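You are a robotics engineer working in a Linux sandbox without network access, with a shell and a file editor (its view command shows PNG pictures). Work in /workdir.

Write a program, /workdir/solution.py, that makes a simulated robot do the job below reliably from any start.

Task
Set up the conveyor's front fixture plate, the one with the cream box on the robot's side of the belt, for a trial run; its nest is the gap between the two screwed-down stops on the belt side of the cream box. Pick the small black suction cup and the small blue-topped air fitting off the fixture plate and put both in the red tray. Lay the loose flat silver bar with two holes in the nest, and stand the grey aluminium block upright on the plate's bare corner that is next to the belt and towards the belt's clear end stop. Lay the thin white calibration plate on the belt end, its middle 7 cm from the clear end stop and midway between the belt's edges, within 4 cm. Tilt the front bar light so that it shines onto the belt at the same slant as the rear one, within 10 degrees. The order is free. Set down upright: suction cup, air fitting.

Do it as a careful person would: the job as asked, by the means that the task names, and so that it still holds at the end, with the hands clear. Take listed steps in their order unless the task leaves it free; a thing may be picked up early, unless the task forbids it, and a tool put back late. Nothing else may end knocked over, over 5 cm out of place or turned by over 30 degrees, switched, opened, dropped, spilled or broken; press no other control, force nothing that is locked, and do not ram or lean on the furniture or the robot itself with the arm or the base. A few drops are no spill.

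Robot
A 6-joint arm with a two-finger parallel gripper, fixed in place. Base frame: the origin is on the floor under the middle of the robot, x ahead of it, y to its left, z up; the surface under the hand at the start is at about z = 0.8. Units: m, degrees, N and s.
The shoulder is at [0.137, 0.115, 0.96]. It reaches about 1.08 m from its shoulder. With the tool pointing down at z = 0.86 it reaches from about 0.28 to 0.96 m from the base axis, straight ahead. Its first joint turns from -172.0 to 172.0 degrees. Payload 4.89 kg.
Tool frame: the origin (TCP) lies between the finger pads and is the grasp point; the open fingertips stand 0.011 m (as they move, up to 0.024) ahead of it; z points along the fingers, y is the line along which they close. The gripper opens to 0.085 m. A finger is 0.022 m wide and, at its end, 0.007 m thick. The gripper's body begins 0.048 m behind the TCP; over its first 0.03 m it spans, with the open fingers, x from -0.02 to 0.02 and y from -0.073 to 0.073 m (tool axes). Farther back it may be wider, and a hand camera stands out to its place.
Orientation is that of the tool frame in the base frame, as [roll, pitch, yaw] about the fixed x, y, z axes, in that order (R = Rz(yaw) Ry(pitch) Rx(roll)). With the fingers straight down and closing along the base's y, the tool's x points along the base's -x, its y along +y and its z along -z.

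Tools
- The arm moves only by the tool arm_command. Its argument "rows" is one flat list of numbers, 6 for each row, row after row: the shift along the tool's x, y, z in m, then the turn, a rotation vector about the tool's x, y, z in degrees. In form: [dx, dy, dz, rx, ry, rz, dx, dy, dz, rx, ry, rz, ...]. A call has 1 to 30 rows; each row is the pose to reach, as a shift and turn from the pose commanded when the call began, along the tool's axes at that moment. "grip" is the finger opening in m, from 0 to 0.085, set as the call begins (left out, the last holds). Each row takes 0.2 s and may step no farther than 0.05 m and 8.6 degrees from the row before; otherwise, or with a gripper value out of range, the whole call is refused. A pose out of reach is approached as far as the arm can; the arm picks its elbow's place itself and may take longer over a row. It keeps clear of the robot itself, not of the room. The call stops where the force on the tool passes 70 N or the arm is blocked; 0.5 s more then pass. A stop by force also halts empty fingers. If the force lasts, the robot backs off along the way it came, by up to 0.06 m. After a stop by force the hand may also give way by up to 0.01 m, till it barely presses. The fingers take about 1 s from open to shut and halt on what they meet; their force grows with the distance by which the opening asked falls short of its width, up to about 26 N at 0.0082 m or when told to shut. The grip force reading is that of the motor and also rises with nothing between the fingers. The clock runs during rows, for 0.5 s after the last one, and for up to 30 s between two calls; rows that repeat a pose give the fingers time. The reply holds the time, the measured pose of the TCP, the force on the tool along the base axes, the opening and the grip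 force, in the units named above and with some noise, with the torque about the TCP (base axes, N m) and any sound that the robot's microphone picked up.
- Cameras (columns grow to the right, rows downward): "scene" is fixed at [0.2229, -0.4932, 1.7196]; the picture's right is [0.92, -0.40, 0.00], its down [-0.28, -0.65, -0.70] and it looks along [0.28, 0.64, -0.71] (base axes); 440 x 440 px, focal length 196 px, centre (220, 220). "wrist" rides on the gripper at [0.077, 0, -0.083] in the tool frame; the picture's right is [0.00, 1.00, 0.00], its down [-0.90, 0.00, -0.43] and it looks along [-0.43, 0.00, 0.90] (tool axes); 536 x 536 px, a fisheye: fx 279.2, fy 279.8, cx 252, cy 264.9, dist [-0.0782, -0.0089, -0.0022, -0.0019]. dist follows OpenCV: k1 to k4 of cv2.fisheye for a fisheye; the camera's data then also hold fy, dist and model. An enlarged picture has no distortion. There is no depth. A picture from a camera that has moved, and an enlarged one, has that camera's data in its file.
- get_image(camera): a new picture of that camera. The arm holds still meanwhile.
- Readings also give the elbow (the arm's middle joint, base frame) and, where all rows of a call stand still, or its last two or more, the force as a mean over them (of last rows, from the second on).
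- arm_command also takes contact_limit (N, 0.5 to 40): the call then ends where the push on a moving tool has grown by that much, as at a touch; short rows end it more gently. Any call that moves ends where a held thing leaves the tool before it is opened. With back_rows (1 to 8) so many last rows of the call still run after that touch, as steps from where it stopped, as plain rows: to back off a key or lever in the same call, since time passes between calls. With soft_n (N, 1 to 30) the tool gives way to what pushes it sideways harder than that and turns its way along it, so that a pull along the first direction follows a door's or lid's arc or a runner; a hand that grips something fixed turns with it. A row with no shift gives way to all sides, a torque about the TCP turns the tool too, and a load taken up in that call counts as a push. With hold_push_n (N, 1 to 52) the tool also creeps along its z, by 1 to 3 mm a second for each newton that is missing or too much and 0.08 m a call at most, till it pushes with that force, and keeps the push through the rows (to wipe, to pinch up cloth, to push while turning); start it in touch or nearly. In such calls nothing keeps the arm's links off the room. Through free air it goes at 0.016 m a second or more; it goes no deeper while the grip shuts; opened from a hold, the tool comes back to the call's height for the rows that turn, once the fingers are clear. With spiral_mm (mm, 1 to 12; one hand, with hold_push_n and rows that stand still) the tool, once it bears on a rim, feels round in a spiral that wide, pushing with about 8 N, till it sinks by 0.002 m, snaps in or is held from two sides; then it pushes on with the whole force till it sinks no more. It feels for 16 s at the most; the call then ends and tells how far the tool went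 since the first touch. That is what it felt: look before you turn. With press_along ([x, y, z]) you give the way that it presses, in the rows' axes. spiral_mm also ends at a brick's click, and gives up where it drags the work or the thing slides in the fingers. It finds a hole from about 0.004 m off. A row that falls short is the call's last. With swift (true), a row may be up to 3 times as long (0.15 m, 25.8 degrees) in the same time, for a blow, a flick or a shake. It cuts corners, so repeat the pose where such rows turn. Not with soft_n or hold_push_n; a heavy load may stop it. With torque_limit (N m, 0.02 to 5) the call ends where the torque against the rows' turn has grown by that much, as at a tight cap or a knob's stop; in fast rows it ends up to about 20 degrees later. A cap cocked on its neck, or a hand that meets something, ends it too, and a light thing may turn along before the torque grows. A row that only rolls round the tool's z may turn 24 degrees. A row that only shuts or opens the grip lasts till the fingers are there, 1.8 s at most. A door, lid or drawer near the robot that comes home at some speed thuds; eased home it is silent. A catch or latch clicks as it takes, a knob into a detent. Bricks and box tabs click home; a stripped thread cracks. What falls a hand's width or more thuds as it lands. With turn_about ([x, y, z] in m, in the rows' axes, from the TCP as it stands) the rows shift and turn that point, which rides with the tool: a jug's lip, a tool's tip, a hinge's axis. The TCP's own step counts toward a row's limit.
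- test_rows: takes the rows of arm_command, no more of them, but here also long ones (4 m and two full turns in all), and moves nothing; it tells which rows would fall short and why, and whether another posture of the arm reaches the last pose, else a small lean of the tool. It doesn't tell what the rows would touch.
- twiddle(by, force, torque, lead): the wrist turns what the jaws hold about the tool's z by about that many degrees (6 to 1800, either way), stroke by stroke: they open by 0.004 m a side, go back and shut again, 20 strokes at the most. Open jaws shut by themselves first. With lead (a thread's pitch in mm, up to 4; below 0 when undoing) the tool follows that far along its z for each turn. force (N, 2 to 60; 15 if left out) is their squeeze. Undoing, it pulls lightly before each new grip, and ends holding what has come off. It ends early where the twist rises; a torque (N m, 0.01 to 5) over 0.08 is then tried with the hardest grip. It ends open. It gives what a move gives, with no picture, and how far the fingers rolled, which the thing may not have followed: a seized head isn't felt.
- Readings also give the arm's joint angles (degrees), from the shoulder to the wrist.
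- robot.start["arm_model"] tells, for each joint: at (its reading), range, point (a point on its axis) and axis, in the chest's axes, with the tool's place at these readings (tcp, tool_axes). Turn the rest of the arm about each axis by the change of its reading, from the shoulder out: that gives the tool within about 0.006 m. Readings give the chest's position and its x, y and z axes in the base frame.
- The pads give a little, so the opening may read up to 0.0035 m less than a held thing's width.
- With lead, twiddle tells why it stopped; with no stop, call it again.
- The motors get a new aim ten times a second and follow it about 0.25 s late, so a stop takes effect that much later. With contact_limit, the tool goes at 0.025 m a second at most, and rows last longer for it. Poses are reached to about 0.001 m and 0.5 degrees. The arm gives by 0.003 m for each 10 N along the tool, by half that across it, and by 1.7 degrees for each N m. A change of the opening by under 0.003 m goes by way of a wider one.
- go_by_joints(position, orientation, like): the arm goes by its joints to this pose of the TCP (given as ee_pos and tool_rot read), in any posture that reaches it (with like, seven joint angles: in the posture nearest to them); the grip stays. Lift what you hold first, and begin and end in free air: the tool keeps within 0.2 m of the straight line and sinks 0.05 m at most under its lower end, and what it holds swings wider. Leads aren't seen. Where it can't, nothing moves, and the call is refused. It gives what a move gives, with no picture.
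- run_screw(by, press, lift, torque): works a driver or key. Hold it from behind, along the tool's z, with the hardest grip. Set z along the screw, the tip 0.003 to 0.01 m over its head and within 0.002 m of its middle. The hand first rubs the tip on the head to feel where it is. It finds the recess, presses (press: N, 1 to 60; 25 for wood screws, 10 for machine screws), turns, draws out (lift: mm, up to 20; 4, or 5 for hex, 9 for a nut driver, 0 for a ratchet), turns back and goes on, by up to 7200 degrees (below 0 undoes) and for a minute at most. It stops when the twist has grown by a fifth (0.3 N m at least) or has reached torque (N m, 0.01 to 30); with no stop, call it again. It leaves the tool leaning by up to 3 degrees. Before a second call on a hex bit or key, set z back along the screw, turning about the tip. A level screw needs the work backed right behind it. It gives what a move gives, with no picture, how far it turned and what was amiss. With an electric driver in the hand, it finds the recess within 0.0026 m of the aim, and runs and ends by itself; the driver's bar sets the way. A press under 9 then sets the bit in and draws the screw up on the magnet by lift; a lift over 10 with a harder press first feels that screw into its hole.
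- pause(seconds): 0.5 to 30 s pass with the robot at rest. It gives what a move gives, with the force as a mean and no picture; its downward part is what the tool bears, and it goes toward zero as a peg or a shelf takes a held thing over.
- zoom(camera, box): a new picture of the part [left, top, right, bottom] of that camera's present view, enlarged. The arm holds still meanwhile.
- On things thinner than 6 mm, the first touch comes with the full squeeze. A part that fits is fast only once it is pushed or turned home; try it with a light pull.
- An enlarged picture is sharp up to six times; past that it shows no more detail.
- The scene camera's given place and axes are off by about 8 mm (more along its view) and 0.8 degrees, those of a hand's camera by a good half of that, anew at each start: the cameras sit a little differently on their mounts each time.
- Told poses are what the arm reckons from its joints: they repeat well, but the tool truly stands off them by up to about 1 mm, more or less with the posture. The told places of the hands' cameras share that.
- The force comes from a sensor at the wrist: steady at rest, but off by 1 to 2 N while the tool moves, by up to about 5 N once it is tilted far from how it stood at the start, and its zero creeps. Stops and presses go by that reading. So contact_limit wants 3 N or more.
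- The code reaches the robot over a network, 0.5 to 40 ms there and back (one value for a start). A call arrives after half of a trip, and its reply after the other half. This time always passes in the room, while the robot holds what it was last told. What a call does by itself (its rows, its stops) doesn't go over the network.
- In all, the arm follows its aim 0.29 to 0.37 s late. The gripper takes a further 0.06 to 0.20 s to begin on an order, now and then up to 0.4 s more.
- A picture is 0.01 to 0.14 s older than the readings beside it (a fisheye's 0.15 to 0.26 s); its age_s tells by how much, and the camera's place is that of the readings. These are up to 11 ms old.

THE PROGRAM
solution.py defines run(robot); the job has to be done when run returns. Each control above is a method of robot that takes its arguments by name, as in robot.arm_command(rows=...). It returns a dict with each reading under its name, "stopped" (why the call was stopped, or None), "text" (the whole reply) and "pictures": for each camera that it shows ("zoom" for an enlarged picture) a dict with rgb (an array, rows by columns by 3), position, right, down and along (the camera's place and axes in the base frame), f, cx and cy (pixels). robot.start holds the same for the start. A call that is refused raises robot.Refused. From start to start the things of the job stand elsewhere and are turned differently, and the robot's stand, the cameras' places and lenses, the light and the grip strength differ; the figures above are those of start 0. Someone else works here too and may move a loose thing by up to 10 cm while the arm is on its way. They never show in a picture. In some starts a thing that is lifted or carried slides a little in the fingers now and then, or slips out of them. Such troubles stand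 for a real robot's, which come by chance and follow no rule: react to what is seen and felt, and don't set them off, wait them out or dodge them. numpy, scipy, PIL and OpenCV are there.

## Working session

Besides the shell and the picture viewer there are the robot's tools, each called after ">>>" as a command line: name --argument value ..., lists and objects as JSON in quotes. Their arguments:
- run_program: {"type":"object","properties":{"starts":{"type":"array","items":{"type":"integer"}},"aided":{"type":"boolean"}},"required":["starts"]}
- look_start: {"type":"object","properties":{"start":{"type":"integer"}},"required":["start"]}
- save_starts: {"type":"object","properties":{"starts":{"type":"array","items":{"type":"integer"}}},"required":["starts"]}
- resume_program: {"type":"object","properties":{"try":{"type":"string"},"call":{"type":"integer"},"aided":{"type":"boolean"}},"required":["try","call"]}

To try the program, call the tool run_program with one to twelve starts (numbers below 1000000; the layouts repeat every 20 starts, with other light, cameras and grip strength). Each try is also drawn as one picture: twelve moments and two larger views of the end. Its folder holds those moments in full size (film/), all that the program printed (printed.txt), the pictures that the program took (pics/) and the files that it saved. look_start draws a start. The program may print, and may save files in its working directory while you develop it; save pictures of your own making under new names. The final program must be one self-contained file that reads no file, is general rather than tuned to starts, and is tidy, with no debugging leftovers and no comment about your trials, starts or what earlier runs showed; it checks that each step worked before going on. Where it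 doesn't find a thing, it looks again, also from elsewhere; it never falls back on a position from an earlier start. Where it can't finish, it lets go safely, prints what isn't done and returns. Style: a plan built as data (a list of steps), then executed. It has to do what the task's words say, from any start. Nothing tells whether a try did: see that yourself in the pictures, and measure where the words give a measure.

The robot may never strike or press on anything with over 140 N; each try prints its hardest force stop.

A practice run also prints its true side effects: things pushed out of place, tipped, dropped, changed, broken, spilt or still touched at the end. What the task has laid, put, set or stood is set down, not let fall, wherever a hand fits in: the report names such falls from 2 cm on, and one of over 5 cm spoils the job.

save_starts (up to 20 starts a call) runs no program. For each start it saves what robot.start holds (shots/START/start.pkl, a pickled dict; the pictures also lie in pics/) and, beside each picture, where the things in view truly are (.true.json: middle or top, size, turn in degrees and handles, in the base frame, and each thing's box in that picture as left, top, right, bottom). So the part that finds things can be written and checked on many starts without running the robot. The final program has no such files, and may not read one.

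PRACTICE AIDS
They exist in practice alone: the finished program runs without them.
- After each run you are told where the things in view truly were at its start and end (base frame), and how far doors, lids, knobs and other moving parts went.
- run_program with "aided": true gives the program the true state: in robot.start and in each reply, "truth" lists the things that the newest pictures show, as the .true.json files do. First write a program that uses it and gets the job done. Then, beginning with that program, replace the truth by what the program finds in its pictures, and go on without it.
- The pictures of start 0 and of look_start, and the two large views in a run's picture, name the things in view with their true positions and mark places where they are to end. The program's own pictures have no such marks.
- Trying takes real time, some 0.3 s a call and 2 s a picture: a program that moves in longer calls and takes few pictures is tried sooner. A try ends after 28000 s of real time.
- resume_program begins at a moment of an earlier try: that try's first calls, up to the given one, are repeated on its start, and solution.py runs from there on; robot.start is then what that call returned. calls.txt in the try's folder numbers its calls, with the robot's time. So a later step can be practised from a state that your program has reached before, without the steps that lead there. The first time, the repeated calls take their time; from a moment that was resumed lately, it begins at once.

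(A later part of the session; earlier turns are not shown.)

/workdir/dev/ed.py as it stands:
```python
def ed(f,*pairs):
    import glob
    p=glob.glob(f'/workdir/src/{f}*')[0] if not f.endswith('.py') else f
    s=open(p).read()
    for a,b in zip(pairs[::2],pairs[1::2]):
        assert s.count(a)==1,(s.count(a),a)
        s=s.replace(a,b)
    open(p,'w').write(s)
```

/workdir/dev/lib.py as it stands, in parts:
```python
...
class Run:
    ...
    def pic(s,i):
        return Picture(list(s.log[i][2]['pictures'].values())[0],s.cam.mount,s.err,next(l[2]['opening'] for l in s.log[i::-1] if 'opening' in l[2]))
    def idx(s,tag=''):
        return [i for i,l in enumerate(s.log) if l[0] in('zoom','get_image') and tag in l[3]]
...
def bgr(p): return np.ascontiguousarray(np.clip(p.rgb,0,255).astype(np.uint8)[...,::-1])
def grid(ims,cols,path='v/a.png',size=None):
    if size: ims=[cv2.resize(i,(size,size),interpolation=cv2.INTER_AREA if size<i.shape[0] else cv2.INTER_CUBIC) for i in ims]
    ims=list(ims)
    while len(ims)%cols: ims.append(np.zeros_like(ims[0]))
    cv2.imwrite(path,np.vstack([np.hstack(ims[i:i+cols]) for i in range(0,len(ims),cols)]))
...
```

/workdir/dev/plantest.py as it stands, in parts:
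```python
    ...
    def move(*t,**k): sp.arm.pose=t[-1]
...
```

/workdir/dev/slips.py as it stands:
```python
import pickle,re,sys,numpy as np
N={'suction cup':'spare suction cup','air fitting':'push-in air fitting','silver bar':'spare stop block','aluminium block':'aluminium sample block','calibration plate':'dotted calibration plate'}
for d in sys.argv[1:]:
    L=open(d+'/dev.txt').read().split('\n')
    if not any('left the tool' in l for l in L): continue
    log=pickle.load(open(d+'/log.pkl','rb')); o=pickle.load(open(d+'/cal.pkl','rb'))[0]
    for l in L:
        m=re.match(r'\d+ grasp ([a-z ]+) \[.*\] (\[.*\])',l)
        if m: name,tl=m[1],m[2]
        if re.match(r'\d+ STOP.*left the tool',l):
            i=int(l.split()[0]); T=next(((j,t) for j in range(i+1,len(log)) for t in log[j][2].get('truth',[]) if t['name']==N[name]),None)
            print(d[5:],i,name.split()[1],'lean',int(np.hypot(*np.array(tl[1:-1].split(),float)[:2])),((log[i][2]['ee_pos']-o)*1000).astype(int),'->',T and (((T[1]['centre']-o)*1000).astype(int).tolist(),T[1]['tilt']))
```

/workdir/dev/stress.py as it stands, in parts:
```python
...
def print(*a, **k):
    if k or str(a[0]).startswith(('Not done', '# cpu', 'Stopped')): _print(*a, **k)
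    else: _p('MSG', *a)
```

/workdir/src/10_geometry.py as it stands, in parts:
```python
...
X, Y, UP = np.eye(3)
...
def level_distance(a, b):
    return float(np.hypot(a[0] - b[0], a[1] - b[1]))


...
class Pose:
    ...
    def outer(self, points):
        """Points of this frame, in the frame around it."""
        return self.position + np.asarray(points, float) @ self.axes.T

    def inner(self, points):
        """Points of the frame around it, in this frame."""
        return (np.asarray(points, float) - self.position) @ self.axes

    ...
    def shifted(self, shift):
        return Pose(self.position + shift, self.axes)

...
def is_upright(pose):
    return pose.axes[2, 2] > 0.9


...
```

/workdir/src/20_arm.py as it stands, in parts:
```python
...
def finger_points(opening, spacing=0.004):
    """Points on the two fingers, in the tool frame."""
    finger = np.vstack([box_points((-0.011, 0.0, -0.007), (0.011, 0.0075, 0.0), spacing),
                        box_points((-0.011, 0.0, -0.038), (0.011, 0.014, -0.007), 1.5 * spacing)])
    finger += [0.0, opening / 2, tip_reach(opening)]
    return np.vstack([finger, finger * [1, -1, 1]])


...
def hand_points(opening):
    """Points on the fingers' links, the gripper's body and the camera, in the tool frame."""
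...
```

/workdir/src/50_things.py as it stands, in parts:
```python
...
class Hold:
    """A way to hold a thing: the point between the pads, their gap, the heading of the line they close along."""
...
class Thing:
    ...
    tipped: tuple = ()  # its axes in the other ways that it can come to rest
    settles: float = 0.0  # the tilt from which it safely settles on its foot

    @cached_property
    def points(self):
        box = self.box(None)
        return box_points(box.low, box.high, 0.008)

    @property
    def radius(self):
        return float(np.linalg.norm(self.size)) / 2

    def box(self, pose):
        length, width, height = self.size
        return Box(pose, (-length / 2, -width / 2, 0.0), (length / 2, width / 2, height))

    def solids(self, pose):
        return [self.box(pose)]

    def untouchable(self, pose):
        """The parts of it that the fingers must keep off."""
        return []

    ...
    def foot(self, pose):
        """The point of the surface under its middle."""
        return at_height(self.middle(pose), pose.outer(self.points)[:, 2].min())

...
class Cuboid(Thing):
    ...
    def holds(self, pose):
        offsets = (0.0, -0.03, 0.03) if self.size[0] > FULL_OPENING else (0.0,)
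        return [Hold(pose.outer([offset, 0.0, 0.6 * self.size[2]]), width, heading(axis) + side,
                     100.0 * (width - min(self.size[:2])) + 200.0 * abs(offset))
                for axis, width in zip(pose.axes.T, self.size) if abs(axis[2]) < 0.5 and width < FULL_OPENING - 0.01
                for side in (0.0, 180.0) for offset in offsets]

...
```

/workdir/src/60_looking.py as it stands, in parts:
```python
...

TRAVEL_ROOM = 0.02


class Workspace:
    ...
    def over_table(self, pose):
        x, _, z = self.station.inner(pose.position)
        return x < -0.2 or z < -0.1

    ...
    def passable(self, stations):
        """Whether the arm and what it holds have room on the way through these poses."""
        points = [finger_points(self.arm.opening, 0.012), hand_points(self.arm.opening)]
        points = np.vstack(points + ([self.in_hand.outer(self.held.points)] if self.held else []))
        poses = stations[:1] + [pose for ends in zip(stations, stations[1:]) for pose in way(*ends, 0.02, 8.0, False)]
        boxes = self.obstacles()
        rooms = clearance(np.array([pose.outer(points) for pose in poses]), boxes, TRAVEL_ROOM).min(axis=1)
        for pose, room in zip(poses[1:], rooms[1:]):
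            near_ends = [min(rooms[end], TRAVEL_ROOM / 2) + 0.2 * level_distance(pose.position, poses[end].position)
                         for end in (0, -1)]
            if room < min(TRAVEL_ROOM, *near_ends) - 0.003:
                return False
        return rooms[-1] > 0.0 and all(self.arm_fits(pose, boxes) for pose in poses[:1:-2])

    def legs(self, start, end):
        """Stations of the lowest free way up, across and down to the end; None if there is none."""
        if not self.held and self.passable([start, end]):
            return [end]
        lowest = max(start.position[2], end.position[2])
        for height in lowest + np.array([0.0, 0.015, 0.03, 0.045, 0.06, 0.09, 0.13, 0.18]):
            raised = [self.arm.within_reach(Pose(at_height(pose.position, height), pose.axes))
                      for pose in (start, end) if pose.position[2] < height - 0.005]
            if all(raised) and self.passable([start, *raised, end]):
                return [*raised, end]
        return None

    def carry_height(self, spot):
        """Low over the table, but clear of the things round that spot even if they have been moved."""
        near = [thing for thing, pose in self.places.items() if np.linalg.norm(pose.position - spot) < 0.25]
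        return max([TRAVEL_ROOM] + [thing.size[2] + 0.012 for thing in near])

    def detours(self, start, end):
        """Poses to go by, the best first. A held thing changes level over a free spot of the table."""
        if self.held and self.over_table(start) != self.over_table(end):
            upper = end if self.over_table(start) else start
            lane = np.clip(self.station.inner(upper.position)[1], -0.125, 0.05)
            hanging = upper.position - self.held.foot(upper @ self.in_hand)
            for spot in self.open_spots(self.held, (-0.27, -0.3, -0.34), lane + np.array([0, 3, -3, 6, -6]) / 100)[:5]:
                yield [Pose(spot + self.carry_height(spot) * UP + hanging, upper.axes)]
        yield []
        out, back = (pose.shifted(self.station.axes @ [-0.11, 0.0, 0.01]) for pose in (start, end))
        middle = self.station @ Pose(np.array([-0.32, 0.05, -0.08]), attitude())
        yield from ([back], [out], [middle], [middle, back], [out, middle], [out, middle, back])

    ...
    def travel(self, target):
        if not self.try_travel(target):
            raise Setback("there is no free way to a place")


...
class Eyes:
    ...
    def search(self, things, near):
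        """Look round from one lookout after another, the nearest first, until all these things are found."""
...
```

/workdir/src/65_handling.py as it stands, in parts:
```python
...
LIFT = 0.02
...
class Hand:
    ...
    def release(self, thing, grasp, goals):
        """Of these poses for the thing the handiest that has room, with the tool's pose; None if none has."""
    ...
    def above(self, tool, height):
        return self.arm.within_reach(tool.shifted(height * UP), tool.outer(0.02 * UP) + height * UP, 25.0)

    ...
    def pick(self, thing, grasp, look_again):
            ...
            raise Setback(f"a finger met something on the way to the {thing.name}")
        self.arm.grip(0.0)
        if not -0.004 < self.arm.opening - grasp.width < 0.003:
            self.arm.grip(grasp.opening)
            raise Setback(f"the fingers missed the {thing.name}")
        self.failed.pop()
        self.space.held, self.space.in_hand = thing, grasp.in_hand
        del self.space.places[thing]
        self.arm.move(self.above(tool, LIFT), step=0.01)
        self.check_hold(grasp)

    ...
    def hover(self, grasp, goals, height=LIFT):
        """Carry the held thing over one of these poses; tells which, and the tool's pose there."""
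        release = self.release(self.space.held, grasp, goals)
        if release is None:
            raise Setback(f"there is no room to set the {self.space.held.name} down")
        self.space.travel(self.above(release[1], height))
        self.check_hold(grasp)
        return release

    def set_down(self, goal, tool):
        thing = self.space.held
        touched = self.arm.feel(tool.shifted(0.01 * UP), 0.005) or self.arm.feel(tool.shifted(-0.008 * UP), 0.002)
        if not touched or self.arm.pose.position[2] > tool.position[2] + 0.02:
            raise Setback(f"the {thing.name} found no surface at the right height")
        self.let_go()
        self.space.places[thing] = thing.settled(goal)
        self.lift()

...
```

```bash
cd /workdir && python3 dev/slips.py runs/016*; for s in 56 63 22; do echo == $s; grep -n -B6 -A6 "no surface" runs/016_start$s/printed.txt | head -5; grep -n "touch left\|release\|grasp\|inhand\|STOP" runs/016_start$s/dev.txt | tail -22; done
```

```text
016_start22 158 plate lean 0 [-339 -136 -172] -> ([-466, -158, -248], 0)
016_start58 121 fitting lean 0 [ -62 -100   48] -> ([-62, -98, 10], 0)
016_start58 222 block lean 0 [ -45 -122   62] -> ([-262, -123, -234], 90)
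016_start59 159 plate lean 0 [-269 -125 -142] -> ([-256, -127, -247], 0)
016_start59 177 plate lean 0 [-262 -124   91] -> ([-264, -128, -247], 0)
016_start59 195 plate lean 0 [-271 -124   44] -> ([-312, -138, -247], 0)
016_start59 213 plate lean 0 [  17 -145   97] -> ([156, -340, -242], 5)
016_start63 157 plate lean 0 [  -2 -142   97] -> ([-19, -147, 1], 0)
016_start63 191 plate lean 0 [  68 -150   86] -> ([95, -107, -31], 180)
== 56
1:To stand the aluminium block on the bare corner: the aluminium block found no surface at the right height.
2-# cpu 36.6 pictures 112
52:133 release [ 0.7447 -0.0921  1.0504] [ 0.7447 -0.0921  1.0751] [ 0. -0. -0.]
53:135 touch left [-0.4  0.5  7.5] [-0.3, -1.0, 0.4]
56:149 grasp calibration plate [ 0.2757 -0.2514  0.8176] [  0.  -0. -90.] 0.085 final
58:154 touch left [-0.2  0.   7.6] [0.2, 0.1, 0.5]
60:158 inhand calibration plate 0.0699 off [ 1.6 -0.5 -0.1] tilt 0 planned 0
61:161 inhand calibration plate 0.0699 off [ 1.4 -0.3 -0.5] tilt 3 planned 3
62:161 release [ 0.8863 -0.2467  1.0174] [ 0.886  -0.2467  1.0346] [ -0.  -1. -90.]
63:163 touch left [-0.5  0.6  7.9] [-1.0, -0.4, 0.1]
66:173 grasp aluminium block [0.3769 0.0773 0.8435] [ 0. -0. 19.] 0.046 final
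69:181 inhand aluminium block 0.0299 off [-0.4  0.1  0.3] tilt 0 planned 0
70:183 inhand aluminium block 0.0299 off [ 1.2 -0.1 21.2] tilt 0 planned 0
71:183 release [ 0.7366 -0.2151  1.0504] [ 0.7366 -0.2151  1.0935] [ 0. -0. -0.]
72:184 touch left [ 1.4  2.1 10.5] [-0.2, -1.5, 0.9]
73:187 inhand aluminium block 0.0299 off [ 1.7  0.3 21. ] tilt 0 planned 0
74:187 release [ 0.4317 -0.0418  0.8004] [ 0.4317 -0.042   0.8435] [0. 0. 0.]
75:188 touch left [-0.2  0.1 10.6] [-1.2, -0.8, 0.8]
76:189 touch left [ 0.1 -0.2 30.7] [0.1, -1.0, 1.0]
79:198 grasp aluminium block [ 0.4306 -0.0428  0.8435] [ 0. -0. -0.] 0.046 final
82:206 inhand aluminium block 0.0299 off [ 1.2 -0.4  0.5] tilt 1 planned 0
83:208 inhand aluminium block 0.0299 off [ 1.2 -0.2  0.7] tilt 0 planned 0
84:208 release [ 0.7366 -0.2151  1.0504] [ 0.7366 -0.2151  1.0935] [ 0. -0. -0.]
85:210 touch left [-0.1  0.2  8.3] [-0.9, -0.4, 0.6]
== 63
1-# 157 STOP at [0.7369, -0.1834, 1.1478]
2-To lay the calibration plate on the belt end: it slipped out of the fingers.
3-# 191 STOP at [0.8077, -0.1913, 1.1369]
4-To lay the calibration plate on the belt end: it slipped out of the fingers.
5:To stand the aluminium block on the bare corner: the aluminium block found no surface at the right height.
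76:190 inhand calibration plate 0.07 off [-0.1  0.3 -1.2] tilt 0 planned 0
77:191 STOP stopped in row 8: the held thing left the tool; the commande [0.8077, -0.1913, 1.1369] 0.0268
82:200 grasp calibration plate [ 0.8497 -0.1745  1.0344] [  0.  -0. -57.] 0.085 final
84:204 touch left [-0.2 -0.2  7.5] [0.1, -0.3, 0.9]
86:208 inhand calibration plate 0.07 off [-1.4  0.4 -0.4] tilt 180 planned 0
87:210 inhand calibration plate 0.07 off [-0.5  1.  -1.1] tilt 177 planned 3
88:210 release [ 0.8829 -0.1955  1.0172] [ 0.8829 -0.2255  1.0344] [  0.  -0. -90.]
89:212 touch left [ 0.4 -0.8  7. ] [-0.9, -0.4, -0.3]
92:222 grasp aluminium block [0.4284 0.0475 0.8433] [ 0. -0.  3.] 0.046 final
95:230 inhand aluminium block 0.03 off [-1.8 -0.1  0.5] tilt 0 planned 0
96:232 inhand aluminium block 0.03 off [ 3.  -0.4 21.1] tilt 1 planned 0
97:232 release [ 0.7344 -0.164   1.0502] [ 0.7344 -0.164   1.0933] [ 0. -0. -0.]
98:233 touch left [ 0.4  1.5 10.9] [-0.6, -0.7, 0.1]
99:236 inhand aluminium block 0.03 off [ 2.5 -0.2 22.6] tilt 0 planned 0
100:236 release [0.4295 0.0089 0.8002] [0.4294 0.0091 0.8433] [-0. -0.  0.]
101:237 touch left [ 0.2  2.2 12.3] [-0.5, -0.2, 0.3]
102:238 touch left [ 0.  -0.1 32.3] [-0.4, -0.1, 0.6]
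105:247 grasp aluminium block [0.425  0.0115 0.8433] [ 0. -0. -0.] 0.046 final
108:255 inhand aluminium block 0.03 off [-0.9  0.1  0.6] tilt 1 planned 1
109:257 inhand aluminium block 0.03 off [-1.9  0.   5.5] tilt 1 planned 0
110:257 release [ 0.7344 -0.164   1.0502] [ 0.7344 -0.164   1.0933] [ 0. -0. -0.]
111:259 touch left [-0.1 -0.4 13.3] [-0.2, -0.1, 0.2]
== 22
1-# 158 STOP at [0.4008, -0.2279, 0.8784]
2-To lay the calibration plate on the belt end: it slipped out of the fingers.
3:To stand the aluminium block on the bare corner: the aluminium block found no surface at the right height.
4-# cpu 38.6 pictures 118
60:157 inhand calibration plate 0.07 off [ 1.7 -0.2 -0.3] tilt 1 planned 0
61:158 STOP stopped in row 8: the held thing left the tool; the commande [0.4008, -0.2279, 0.8784] 0.0
64:166 grasp calibration plate [ 0.2736 -0.2505  0.8182] [  0.  -0. -90.] 0.085 final
66:171 touch left [0.3 0.5 7.1] [-0.4, 0.4, 1.2]
68:175 inhand calibration plate 0.07 off [ 1.  -0.6  0.2] tilt 0 planned 0
69:178 inhand calibration plate 0.07 off [ 0.  -0.2  0.1] tilt 3 planned 3
70:178 release [ 0.8848 -0.2456  1.018 ] [ 0.8845 -0.2455  1.0352] [ -0.  -1. -90.]
71:180 touch left [-0.5  0.2  8. ] [0.7, -0.6, 0.8]
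74:190 grasp aluminium block [ 0.2989 -0.0796  0.8441] [  0.  -0. -15.] 0.046 final
77:198 inhand aluminium block 0.03 off [-0.5 -0.4  0.5] tilt 0 planned 0
78:200 inhand aluminium block 0.03 off [10.8 -0.7 23.8] tilt 1 planned 0
79:200 release [ 0.7355 -0.2141  1.051 ] [ 0.7355 -0.2141  1.0941] [ 0. -0.  0.]
80:201 touch left [-0.9  0.  12.7] [0.3, 0.2, -0.2]
81:204 inhand aluminium block 0.03 off [11.5 -0.1 22.9] tilt 0 planned 0
82:204 release [ 0.4306 -0.0414  0.8011] [ 0.4304 -0.0411  0.8442] [-0. -0. -0.]
83:205 touch left [-0.7  0.4 11.9] [0.5, 0.5, 0.8]
84:206 touch left [ 0.1  0.  31.9] [0.7, 0.1, 0.6]
87:215 grasp aluminium block [ 0.4185 -0.0416  0.8441] [ 0. -0.  0.] 0.046 final
90:223 inhand aluminium block 0.03 off [-0.1 -0.5  1.9] tilt 1 planned 0
91:225 inhand aluminium block 0.03 off [-0.1 -0.8  1.7] tilt 0 planned 0
92:225 release [ 0.7355 -0.2141  1.051 ] [ 0.7355 -0.2141  1.0941] [ 0. -0.  0.]
93:227 touch left [-0.5 -0.2  9.1] [-0.1, -0.8, 0.1]
```

```bash
cd /workdir && for d in runs/011* runs/012* runs/015* runs/016*; do echo -n "$d: "; grep "inhand alu" $d/dev.txt | sed 's/.*off //; s/ tilt.*//' | tr '\n' ' '; echo; done; echo; python3 dev/slips.py runs/011* runs/012* runs/015*
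```

```text
runs/011_start40: [-1.1  0.2 -0.6] [-1.   0.4 -0.1] 
runs/012_start22: [-0.9 -0.4  0.3] [-1.1 -0.6  5.2] 
runs/012_start41: [-0.8  0.3 -0.4] [-0.4 -0.4 -0.6] 
runs/012_start44: [-0.1 -0.6  0.4] [-0.7  0.1  0. ] 
runs/012_start45: 
runs/012_start48: [ 1.  -0.   0.7] [0.3 1.3 0.5] 
runs/012_start54: 
runs/015_start56: [ 1.   0.2 -0.5] [ 0.7 -0.2 -1.5] [-0.1 -0.1  0.6] [-0.5 -0.1  1.4] [ 1.1 -0.5  0.3] [ 1.6 -0.2  5.4] 
runs/015_start57: [-0.5 -0.   0.4] [-0.4 -0.2  0.1] [-0.6  0.1  0.2] [ 0.6 -0.5 -0.6] [ 1.   0.  -0.4] [-0.5 -0.5  0.7] [-1.4 -0.2  0.2] [-0.5 -0.5 -0.2] [-0.6  0.2 -0.8] [-0.4  0.4 -0.1] [-0.8 -0.7  0.1] 
runs/015_start61: [-0.7 -0.3 -1.1] [-1.2  0.7  0.4] [-0.9 -0.   1.5] [-0.5  0.3 -0.1] [-0.4  1.  -0.4] 
runs/016_start22: [-0.5 -0.4  0.5] [10.8 -0.7 23.8] [11.5 -0.1 22.9] [-0.1 -0.5  1.9] [-0.1 -0.8  1.7] 
runs/016_start56: [-0.4  0.1  0.3] [ 1.2 -0.1 21.2] [ 1.7  0.3 21. ] [ 1.2 -0.4  0.5] [ 1.2 -0.2  0.7] 
runs/016_start57: [-0.9 -0.1  0.3] [-0.7  0.4  4. ] 
runs/016_start58: [-0.6 -0.1 -0.3] [-0.9 -0.2 -0.3] [-0.6 -0.8 -0.7] [-0.4 -0.3  0.2] [-1.2  0.2  4.1] 
runs/016_start59: [ 0.4  0.5 -0.8] [0.2 0.1 2.7] 
runs/016_start61: [-0.9  0.5  0.7] [-0.8  0.3 -0.3] 
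runs/016_start62: [0.3 0.1 0.5] [ 0.6 -0.4 -0.1] 
runs/016_start63: [-1.8 -0.1  0.5] [ 3.  -0.4 21.1] [ 2.5 -0.2 22.6] [-0.9  0.1  0.6] [-1.9  0.   5.5] 

012_start22 132 bar lean 0 [-289   -7 -166] -> ([-329, -21, -246], 0)
012_start22 150 bar lean 0 [-269   -1 -140] -> ([-280, -5, -246], 0)
015_start56 71 cup lean 0 [-236  113 -184] -> ([-158, -96, -243], 104)
015_start56 379 block lean 0 [-289  101 -171] -> ([-305, 160, -235], 90)
015_start56 397 block lean 40 [-315   58 -173] -> ([-340, 59, -227], 0)
015_start56 415 block lean 0 [ -91 -120   78] -> ([-132, -131, -227], 0)
015_start56 433 block lean 49 [-319   41 -177] -> ([-304, 55, -227], 0)
015_start57 114 cup lean 40 [-267   39 -181] -> ([-246, 22, -243], 104)
015_start57 320 bar lean 40 [-273   46 -188] -> ([-257, 33, -246], 0)
015_start57 390 plate lean 25 [ -93 -137   82] -> ([-216, -130, -248], 0)
015_start57 452 block lean 40 [-178  131 -188] -> ([-166, 126, -235], 90)
015_start57 508 block lean 0 [-270 -118 -147] -> ([-288, -43, -227], 180)
015_start57 525 block lean 0 [-275  -95 -145] -> ([-265, 4, -235], 90)
015_start61 322 bar lean 0 [-269    0 -120] -> ([-271, 3, -245], 180)
015_start61 416 plate lean 19 [-246  -53 -165] -> ([-189, -1, -247], 0)
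015_start61 456 plate lean 0 [-189 -129   81] -> ([-189, -128, -247], 0)
```

```bash
cd /workdir && for d in runs/011* runs/012* runs/015* runs/016*; do echo -n "${d#runs/}: "; grep "inhand" $d/dev.txt | python3 -c "
import sys,re
out=[]
for l in sys.stdin:
    m=re.search(r'inhand (\w+ \w+) .*off \[(.*)\]',l); v=[float(x) for x in m[2].split()]
    out.append(m[1].split()[1][:3]+':%.0f'%v[2]+('/%.0f'%v[0] if abs(v[0])>2.5 else ''))
print(' '.join(out))"; done
```

```text
011_start40: cup:-1 cup:0 fit:-1 fit:-1 bar:-1 bar:-1 pla:-1 pla:-1 blo:-1 blo:-0
012_start22: cup:-0 cup:-0 fit:1 fit:1 bar:0 bar:0 bar:1 bar:2 pla:1 pla:1 blo:0 blo:5
012_start41: cup:-2 cup:-1 fit:0 fit:0 bar:-0 bar:-0 pla:-1 pla:-0 blo:-0 blo:-1
012_start44: cup:0 cup:-0 fit:0 fit:-0 bar:0 bar:-0 pla:-0 pla:-1 blo:0 blo:0
012_start45: 
012_start48: cup:-1 cup:-1 fit:0 fit:-0 bar:1 bar:1 pla:1/3 pla:1/3 blo:1 blo:0
012_start54: 
015_start56: cup:-0 cup:-0 cup:0 cup:-0 cup:-0 cup:1 cup:1 fit:0 fit:-1 fit:0 fit:1 fit:0 bar:-0 bar:-0 bar:-1 bar:-0 bar:-0 pla:-1 pla:-0 pla:-0 blo:-0 blo:-2 blo:1 blo:1 blo:0 blo:5
015_start57: cup:-1 cup:1 cup:-0 cup:-0 cup:0 cup:0 fit:-0 fit:-0 fit:-0 fit:-1 fit:-1 fit:-0 fit:2 bar:-0 bar:1 bar:-1 bar:-0 pla:-1 pla:0 pla:0 pla:-0 blo:0 blo:0 blo:0 blo:-1 blo:-0 blo:1 blo:0 blo:-0 blo:-1 blo:-0 blo:0
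015_start61: cup:-1 cup:0 cup:1 cup:-0 cup:-0 fit:-2 fit:0 fit:0 fit:-2 fit:-2 bar:-1 bar:0 bar:0 bar:-1 bar:-1 bar:-1 pla:-1 pla:-1 pla:-1 pla:-0 pla:-1 blo:-1 blo:0 blo:2 blo:-0 blo:-0
016_start22: cup:1 cup:0 fit:0 fit:4 bar:-0 bar:2 pla:-0 pla:0 pla:0 blo:0 blo:24/11 blo:23/12 blo:2 blo:2
016_start56: cup:1 cup:1 fit:0 fit:-0 bar:-1 bar:-0 pla:-0 pla:-0 blo:0 blo:21 blo:21 blo:0 blo:1
016_start57: cup:-2 cup:-2 fit:0 fit:0 bar:0 bar:3 pla:-1 pla:0 blo:0 blo:4
016_start58: cup:-0 cup:-0 fit:-1 fit:-1 bar:-0 bar:-1 pla:-1 pla:-1 blo:-0 blo:-0 blo:-1 blo:0 blo:4
016_start59: cup:-0 cup:1 fit:-0 fit:-1 bar:-1 bar:-0 pla:-1 pla:-0 pla:-0 pla:-1 blo:-1 blo:3
016_start61: cup:-0 cup:-1 fit:0 fit:0 bar:-1 bar:-1 pla:-1 pla:-2 blo:1 blo:-0
016_start62: cup:0 cup:-0 fit:-1 fit:-0 bar:-0 bar:-1 pla:-1 pla:-0 blo:0 blo:-0
016_start63: cup:0 cup:-0 fit:-0 fit:0 bar:-1 bar:-0 pla:-1 pla:-1 pla:-0 pla:-1 blo:0 blo:21/3 blo:23 blo:1 blo:6
```

```bash
cd /workdir && cat dev/lib.py | head -60; sed -n 150,162p runs/016_start59/calls.txt | cut -c1-260; sed -n 175,180p runs/016_start59/calls.txt | cut -c1-200
```

```text
import glob,pickle,sys
for _f in sorted(glob.glob('/workdir/src/*.py')): exec(compile(open(_f).read(),_f,'exec'))
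np.set_printoptions(precision=4,suppress=True,linewidth=170)
class Run:
    def __init__(s,d):
        s.d=d; s.log=pickle.load(open(d+'/log.pkl','rb')); st=s.start=s.log[0][2]
        s.arm=Arm(s); s.cam=Camera(s,s.arm); s.err=np.zeros(6)
        try:
            p,a,s.err=pickle.load(open(d+'/cal.pkl','rb')); s.st=Pose(p,a)
        except OSError: pass
    def pic(s,i):
        return Picture(list(s.log[i][2]['pictures'].values())[0],s.cam.mount,s.err,next(l[2]['opening'] for l in s.log[i::-1] if 'opening' in l[2]))
    def idx(s,tag=''):
        return [i for i,l in enumerate(s.log) if l[0] in('zoom','get_image') and tag in l[3]]
    def pics(s,tag): return [s.pic(i) for i in s.idx(tag)]
    def truth(s,name,upto=None):
        T=None
        for l in s.log[:None if upto is None else upto+1]:
            for t in l[2].get('truth',[]):
                if t['name']==name: T={**(T or {}),**t}
        return T
    def calib(s,tag='cal'):
        o=np.array(s.truth('belt end')['top'])-[0.886,-0.205,1.017]+[0.74,-0.042,1.05]; s.o=o
        s.S=[(p,find_lid_screws(p,o+LID_SCREWS.mean(0),0.09,0.00025)) for p in s.pics(tag)]
        s.st,s.err=fit_station(s.S); return s
def bgr(p): return np.ascontiguousarray(np.clip(p.rgb,0,255).astype(np.uint8)[...,::-1])
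def grid(ims,cols,path='v/a.png',size=None):
    if size: ims=[cv2.resize(i,(size,size),interpolation=cv2.INTER_AREA if size<i.shape[0] else cv2.INTER_CUBIC) for i in ims]
    ims=list(ims)
    while len(ims)%cols: ims.append(np.zeros_like(ims[0]))
    cv2.imwrite(path,np.vstack([np.hstack(ims[i:i+cols]) for i in range(0,len(ims),cols)]))
def plane(p,st,origin,a,b,na,nb,res,g=0.01,gamma=0.7):
    """columns along a, rows along b (station frame)"""
    origin=np.array(origin,float)
    G=origin+np.arange(na)[None,:,None]*res*a+np.arange(nb)[:,None,None]*res*b
    im=(255*(np.clip(p.colours(st.outer(G)),0,255)/255)**gamma).astype(np.uint8)[...,::-1].copy()
    for i in range(int(na*res/g)+1):
        if i%2==0: cv2.putText(im,f'{(origin+i*g*a)@abs(a)*1000:.0f}',(int(i*g/res)-10,10),0,0.35,(0,255,0))
        for j in range(int(nb*res/g)+1): cv2.circle(im,(round(i*g/res),round(j*g/res)),1,(0,0,255),-1)
    for j in range(0,int(nb*res/g)+1,2): cv2.putText(im,f'{(origin+j*g*b)@abs(b)*1000:.0f}',(0,int(j*g/res)+4),0,0.35,(0,255,0))
    return im
150 238.0 s arm_command
151 240.7 s arm_command
152 240.7 s zoom
153 242.4 s arm_command
154 245.3 s arm_command
155 246.2 s arm_command
156 249.3 s arm_command
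157 250.9 s arm_command
158 250.9 s zoom
159 253.9 s arm_command
160 255.9 s arm_command
161 259.8 s arm_command
162 259.8 s get_image
175 282.9 s arm_command
176 282.9 s zoom
177 286.2 s arm_command
178 288.3 s arm_command
179 290.6 s arm_command
180 290.6 s get_image
```

```bash
cd /workdir && cat > /tmp/s.py <<'E'
exec(open('dev/lib.py').read())
import re
for d in sys.argv[1:]:
    r=Run(d); last=r.start
    for i,(n,kw,rep,tag) in enumerate(r.log):
        if n=='arm_command' and 'left the tool' in (rep['stopped'] or ''):
            rows=np.array(kw['rows']).reshape(-1,6); R=Rotation.from_euler('xyz',last['tool_rot'],degrees=True).as_matrix()
            P=np.vstack([np.zeros(3),rows[:,:3]@R.T]); D=np.diff(P,axis=0)*1000
            k=int(re.search(r'row (\d+)',rep['stopped'])[1])
            print(d[-7:],i,'row',k,'of',len(rows),'t',round(rep['time']-last['time'],2),' '.join(('*' if j==k-1 else '')+'(%.0f,%.0f,%.0f)'%tuple(D[j]) for j in range(max(0,k-6),min(len(D),k+1))))
        if 'ee_pos' in rep: last=rep
E
python3 /tmp/s.py runs/016_start59 runs/016_start63 runs/016_start22 runs/016_start58 runs/015* runs/012_start22
```

```text
start59 159 row 11 of 30 t 3.0 (39,7,0) (39,7,0) (20,3,0) (0,0,22) (-0,0,45) *(0,0,45) (0,-0,45)
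start59 177 row 13 of 28 t 3.3 (-0,0,45) (0,-0,45) (0,0,45) (0,-0,22) (21,-1,-0) *(41,-3,0) (41,-3,-0)
start59 195 row 12 of 28 t 3.0 (0,-0,45) (-0,-0,45) (0,0,45) (0,-0,45) (-0,-0,22) *(21,-1,0) (41,-3,0)
start59 213 row 25 of 30 t 5.5 (41,-3,-0) (41,-3,0) (41,-3,-0) (41,-3,0) (41,-3,-0) *(41,-3,0) (21,-1,-0)
start63 157 row 24 of 30 t 5.5 (41,-3,-0) (41,-3,0) (41,-3,0) (41,-3,0) (41,-3,0) *(41,-3,0) (41,-3,-0)
start63 191 row 8 of 13 t 2.1 (-0,-0,11) (21,-1,-0) (41,-2,0) (41,-2,-0) (41,-2,-0) *(21,-1,0) (0,0,-19)
start22 158 row 8 of 30 t 2.3 (19,3,-0) (39,7,-0) (39,7,0) (39,7,-0) (39,7,0) *(19,3,-0) (-0,0,22)
start58 121 row 6 of 6 t 2.4 (-0,-0,3) (-0,-0,7) (-0,-0,7) (-0,-0,3) (0,0,0) *(0,0,0)
start58 222 row 20 of 21 t 4.5 (44,0,-0) (44,0,0) (44,0,0) (44,0,0) (22,0,-0) *(0,0,0) (0,0,0)
start56 71 row 30 of 30 t 7.9 (0,0,-29) (0,0,-29) (0,0,-29) (0,0,-18) (0,0,-7) *(6,-0,0)
start56 379 row 9 of 24 t 2.9 (13,-12,0) (13,-12,-0) (13,-12,0) (13,-12,-0) (13,-12,0) *(13,-12,-0) (13,-12,0)
start56 397 row 30 of 30 t 6.9 (-1,-5,-0) (-1,-5,-0) (-1,-5,0) (-1,-3,-0) (-0,-1,-0) *(0,0,0)
start56 415 row 1 of 5 t 0.7 *(30,-2,-1) (30,-0,-0)
start56 433 row 1 of 7 t 0.7 *(0,0,3) (-0,-0,8)
start57 114 row 18 of 19 t 4.0 (-8,2,-0) (-8,2,-0) (-8,2,-0) (-8,2,-0) (-5,1,-0) *(-2,1,-0) (0,0,0)
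start57 320 row 19 of 19 t 4.9 (-9,14,0) (-9,14,0) (-9,14,0) (-5,8,0) (-2,3,0) *(0,0,0)
start57 390 row 13 of 25 t 2.9 (33,-2,0) (33,-2,-0) (33,-2,0) (33,-2,0) (33,-2,0) *(33,-2,0) (33,-2,-0)
start57 452 row 7 of 7 t 2.5 (-0,0,6) (-0,0,10) (-0,0,10) (-0,0,6) (-0,0,2) *(0,0,0)
start57 508 row 16 of 30 t 3.7 (5,-20,0) (5,-20,0) (5,-20,0) (3,-12,0) (1,-5,-0) *(-0,0,7) (0,-0,18)
start57 525 row 10 of 30 t 2.5 (1,-4,-0) (2,-10,-0) (4,-17,-0) (4,-17,-0) (4,-17,-0) *(2,-10,0) (1,-4,-0)
start61 322 row 23 of 30 t 5.1 (1,-1,-0) (0,-0,7) (-0,0,18) (0,-0,29) (0,-0,29) *(-0,0,29) (0,-0,29)
start61 416 row 14 of 30 t 3.4 (-10,-17,-0) (-10,-17,0) (-10,-17,0) (-10,-17,0) (-10,-17,-0) *(-10,-17,0) (-6,-10,0)
start61 456 row 8 of 23 t 2.0 (8,-1,-0) (20,-1,-0) (33,-2,-0) (33,-2,-0) (33,-2,0) *(33,-2,-0) (33,-2,-0)
start22 132 row 17 of 30 t 3.9 (9,3,-0) (9,3,0) (9,3,-0) (9,3,-0) (9,3,0) *(5,2,-0) (2,1,-0)
start22 150 row 17 of 30 t 3.9 (5,2,0) (2,1,0) (0,0,7) (-0,0,18) (0,-0,29) *(0,-0,29) (-0,-0,29)
```

```bash
cd /workdir && sed -n 1,45p src/40_station.py && cat > /tmp/a.py <<'E'
exec(open('dev/lib.py').read())
r=Run('runs/016_start63')
ii=[i for i in r.idx('inspect') if 135<i<220]
print(ii)
ims=[bgr(r.pic(i)) for i in ii]
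grid(ims[:12],4,size=320)
E
python3 /tmp/a.py
```

```text
# ---------------------------------------------------------------- the station
# Its frame: the origin in the nest's middle on the fixture plate, x towards the belt,
# y along the belt towards the lights.

LID_TOP, BELT_TOP, TABLE_TOP = 0.0405, -0.033, -0.25
LID_SCREWS = np.array([[-0.1187, -0.0547, LID_TOP], [-0.1227, 0.0546, LID_TOP],
                       [-0.0388, -0.0547, LID_TOP], [-0.0388, 0.0546, LID_TOP]])
NEST = np.array([0.003, 0.0, 0.0])
BARE_CORNER = np.array([-0.005, -0.123, 0.0])
BELT_MIDDLE, BELT_WIDTH, END_STOP = 0.144, 0.17, -0.226
FRONT_PIVOT, REAR_PIVOT = np.array([0.066, 0.398, 0.0625]), np.array([0.244, 0.398, 0.0625])
LIGHT_WIDTH, LIGHT_DEPTH = 0.034, 0.022
LIGHT_GROOVES = np.linspace(-0.706, 0.706, 5)

FIXED_PARTS = [
    ((-0.535, -1.2, -1.05), (0.8, 1.2, TABLE_TOP)),  # the table
    ((-0.147, -0.158, -0.032), (0.029, 0.141, 0.0)),  # the fixture plate and its gussets
    ((-0.14, -0.158, -0.06), (0.0, -0.13, -0.02)),
    ((-0.14, 0.113, -0.06), (0.0, 0.141, -0.02)),
    ((-0.141, -0.068, 0.0), (-0.027, 0.068, LID_TOP)),  # the cream box
    ((0.055, -0.226, TABLE_TOP), (0.233, 1.0, BELT_TOP)),  # the belt
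    ((-0.019, -0.081, -0.01), (0.027, -0.061, 0.008)),  # the stops
    ((-0.019, 0.061, -0.01), (0.027, 0.081, 0.008)),
    ((-0.027, -0.05, -0.01), (0.029, -0.044, 0.002)),  # the strips in the nest
    ((-0.027, 0.044, -0.01), (0.029, 0.05, 0.002)),
    ((-0.013, -0.076, 0.0), (0.021, -0.066, 0.016)),  # the stops' screw heads
    ((-0.013, 0.066, 0.0), (0.021, 0.076, 0.016)),
    ((0.025, -0.245, TABLE_TOP), (0.058, 1.0, -0.024)),  # the belt's rails
    ((0.228, -0.245, TABLE_TOP), (0.262, 1.0, -0.024)),
    ((0.03, -0.233, TABLE_TOP), (0.26, -0.225, 0.024)),  # the clear end stop and its posts
    ((0.034, -0.226, TABLE_TOP), (0.06, -0.202, 0.036)),
    ((0.228, -0.226, TABLE_TOP), (0.256, -0.202, 0.036)),
    ((-0.08, -0.16, TABLE_TOP), (0.03, 0.145, -0.02)),  # the fixture's carriage, its slide and its drag chain
    ((-0.05, -0.2, TABLE_TOP), (0.03, 1.0, -0.05)),
    ((-0.097, -0.185, TABLE_TOP), (0.03, 1.0, -0.165)),
    ((0.26, -0.16, TABLE_TOP), (0.44, 0.145, LID_TOP)),  # the rear fixture
    ((0.044, 0.28, BELT_TOP), (0.266, 0.516, 0.09)),  # the bar lights
    ((0.125, 0.37, 0.37), (0.5, 0.43, 0.7)),  # the camera over them
    ((-0.25, -0.82, TABLE_TOP), (0.0, -0.42, -0.1)),  # the control desk
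]


def find_lid_screws(picture, centre, half, pixel):
    """The four black screws of the cream box, where their rays meet the level of the centre."""
    view = TopView(picture, centre, half, pixel)
[137, 139, 141, 145, 147, 166, 168, 179, 181, 198, 200, 216, 218]
```

View /workdir/v/a.png

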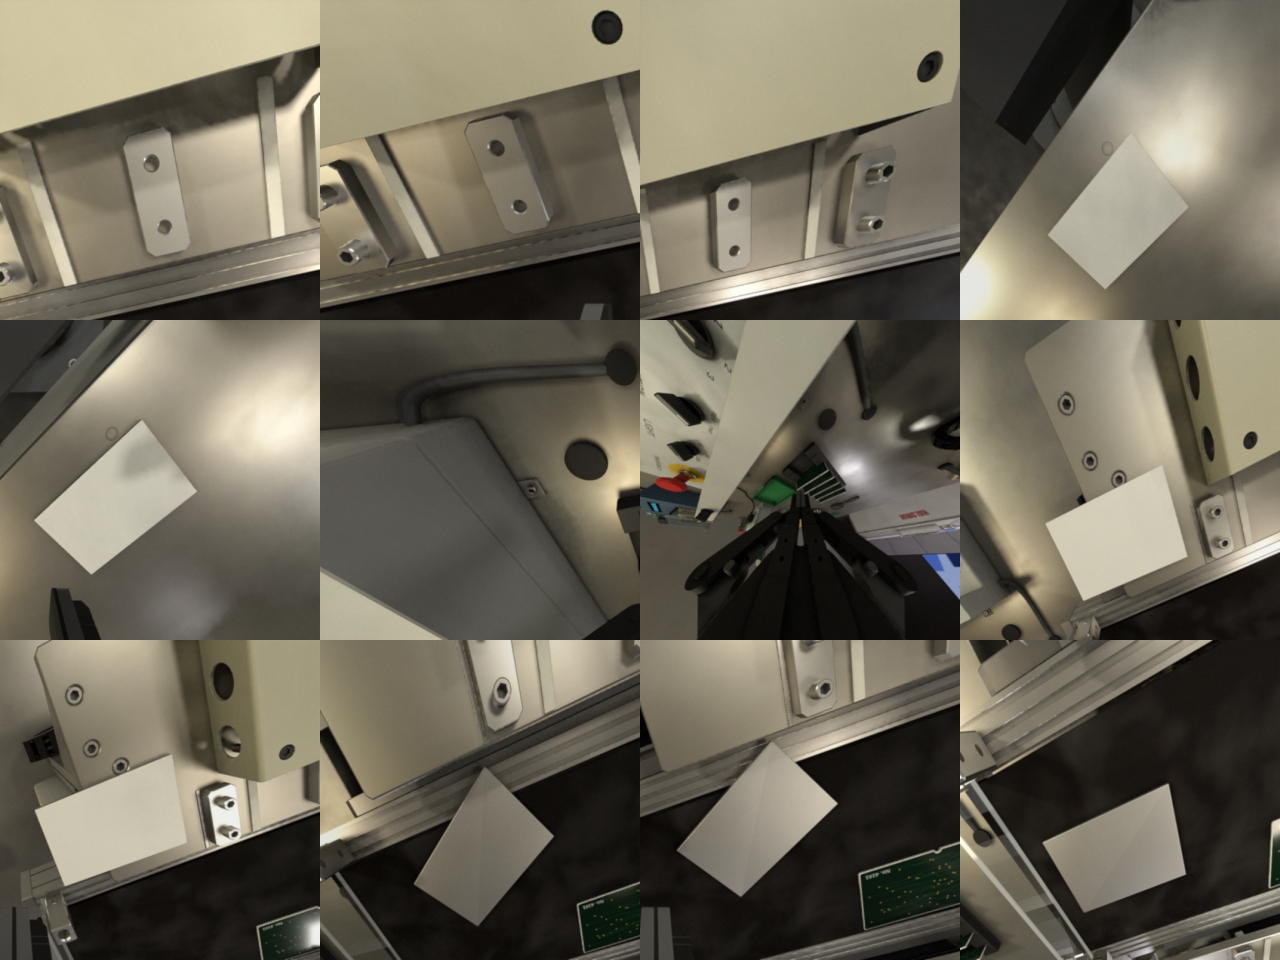

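```bash
cd /workdir
cat > /tmp/e.py <<'E'
exec(open('dev/ed.py').read())
ed('50', '''    def box(self, pose):
        length, width, height = self.size''', '''    @property
    def sag(self):
        """The added room that it needs below, as a tall thing can slide far down in the fingers."""
        return max(self.size[2] - 0.03, 0.0)

    def box(self, pose):
        length, width, height = self.size''',
'''        return [Hold(pose.outer([offset, 0.0, 0.6 * self.size[2]]), width''', '''        height = min(0.6 * self.size[2], 0.016 if is_upright(pose) else np.inf)
        return [Hold(pose.outer([offset, 0.0, height]), width''')
ed('60', '''TRAVEL_ROOM = 0.02
''', '''TRAVEL_ROOM = 0.02
LANES = (-0.1355, 0.05)  # between these values of the station's y, things are carried across the fixture plate
''',
'''        points = [finger_points(self.arm.opening, 0.012), hand_points(self.arm.opening)]
        points = np.vstack(points + ([self.in_hand.outer(self.held.points)] if self.held else []))
''', '''        points = np.vstack([finger_points(self.arm.opening, 0.012), hand_points(self.arm.opening)])
        if self.held:
            points = np.vstack([points, self.in_hand.outer(self.held.points) + self.held.sag * UP])
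''',
'''        if not self.held and self.passable([start, end]):''', '''        if (not self.held or level_distance(start.position, end.position) < 0.1) and self.passable([start, end]):''',
'''        return max([TRAVEL_ROOM] + [thing.size[2] + 0.012 for thing in near])''', '''        return max([TRAVEL_ROOM] + [thing.size[2] + 0.012 for thing in near]) + self.held.sag''',
'''            upper = end if self.over_table(start) else start
            lane = np.clip(self.station.inner(upper.position)[1], -0.125, 0.05)
            hanging = upper.position - self.held.foot(upper @ self.in_hand)
''', '''            upper, order = (end, 1) if self.over_table(start) else (start, -1)
            hanging = upper.position - self.held.foot(upper @ self.in_hand)
            y = self.station.inner(upper.position)[1]
            lane = np.clip(y, *LANES)
            crossing = [Pose(self.station.outer([-0.27, lane, 1.5 * TRAVEL_ROOM]) + hanging, upper.axes),
                        upper.shifted((lane - y) * self.station.axes[:, 1])] if abs(lane - y) > 0.01 else []
''',
'''                yield [Pose(spot + self.carry_height(spot) * UP + hanging, upper.axes)]''', '''                yield [Pose(spot + self.carry_height(spot) * UP + hanging, upper.axes), *crossing][::order]''')
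ed('65', '''        self.arm.move(self.above(tool, LIFT), step=0.01)''', '''        self.arm.move(self.above(tool, LIFT + thing.sag), step=0.01)''',
'''        self.space.travel(self.above(release[1], height))''', '''        self.space.travel(self.above(release[1], height + self.space.held.sag))''',
'''> tool.position[2] + 0.02:''', '''> tool.position[2] + 0.015 + thing.sag:''')
E
python3 /tmp/e.py; cat dev/plantest.py
```

```text
import sys,time
exec(open('/workdir/dev/lib.py').read())
r=Run('runs/008_start0')
rng=np.random.default_rng(int(sys.argv[1])); N=int(sys.argv[2]); zone=sys.argv[3]
def setup():
    sp=Workspace(r); ey=Eyes(r,sp); h=Hand(sp,ey)
    sp.station=Pose(np.array([[.74,-.042,1.05],[.79,.008,1.05],[.74,-.142,1.05]][rng.integers(3)])); st=sp.station
    sp.belt_end=st.outer([BELT_MIDDLE,END_STOP,BELT_TOP])
    sp.places[TRAY]=st@Pose(np.array([rng.uniform(-.47,-.3),rng.uniform(.22,.45),TABLE_TOP]),turn(UP,rng.uniform(0,180)))
    def move(*t,**k): sp.arm.pose=t[-1]
    sp.arm.move=move
    return sp,ey,h,st
res=[]
for k in range(N):
    sp,ey,h,st=setup(); step=PLAN[rng.choice([0,0,1,1,2,3,4,4]) if zone!='tray' else rng.integers(2)]; thing=step.thing
    if zone=='tray': thing=PLAN[rng.integers(2)].thing
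    for _ in range(100):
        axes=turn(UP,rng.uniform(0,360))@(thing.tipped[0] if thing.tipped and rng.random()<(0.7 if thing is not BAR else 0.2) else np.eye(3))
        p={'table':[rng.uniform(-.48,-.24),rng.uniform(-.25,.3),TABLE_TOP],'wall':[rng.uniform(-.24,-.11),rng.uniform(-.22,.25),TABLE_TOP],'top':[rng.uniform(-.14,.14),rng.uniform(-.15,.12),0.05]}.get(zone)
        p=st.outer(p) if p else sp.places[TRAY].outer([rng.uniform(-.08,.08),rng.uniform(-.055,.055),0.004])
        p[2]=sp.level_under(p); pose=thing.resting(p,axes); P=pose.outer(thing.points); P[:,2]+=0.0025
        if clearance(P,sp.obstacles(),0.01).min()>0.0005: break
    sp.places[thing]=pose; t0=time.time(); tr=[]; d=f'{thing.name} st{st.position[:2]} {st.inner(p).round(3)} {"up" if is_upright(pose) else "tip"} {heading(pose.axes[:,2] if not is_upright(pose) else pose.axes[:,0]):.0f}'
    try:
        for hop in range(4):
            dirs=[]
            for tool,dr in ey.viewpoints(thing,pose):
                if any(dr@o>np.cos(np.radians(16)) for o in dirs) or not sp.try_travel(tool): continue
                dirs.append(dr)
                if len(dirs)==2: break
            if len(dirs)<2: raise Setback('views')
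            goals=step.place.goals(sp,thing); g,targets=h.choose(thing,pose,goals)
            tr.append(f'{np.degrees(np.arccos(-g.tool.axes[2,2]-1e-12*np.sign(-g.tool.axes[2,2]))):.0f}')
            sp.arm.opening=g.opening; tr.append('go'); sp.travel(h.above(g.tool,h.look_height(thing,g))); tr.pop()
            sp.arm.pose=h.above(g.tool,LIFT); sp.held,sp.in_hand=thing,g.in_hand; sp.arm.opening=g.width; del sp.places[thing]
            pose,tool=h.hover(g,targets); sp.held=None; pose=sp.places[thing]=thing.settled(pose); sp.arm.pose=tool; sp.arm.opening=min(.085,g.width+.012); h.lift()
            tr.append('F' if targets is goals else 'U' if is_upright(pose) else 'L')
            if targets is goals: break
        else: raise Setback('hops')
        res.append(''.join(tr))
        if time.time()-t0>25: print('slow',d,tr,round(time.time()-t0))
    except Setback as e:
        print('FAIL',d,tr,e,round(time.time()-t0)); res.append('x')
print(zone,res)
```

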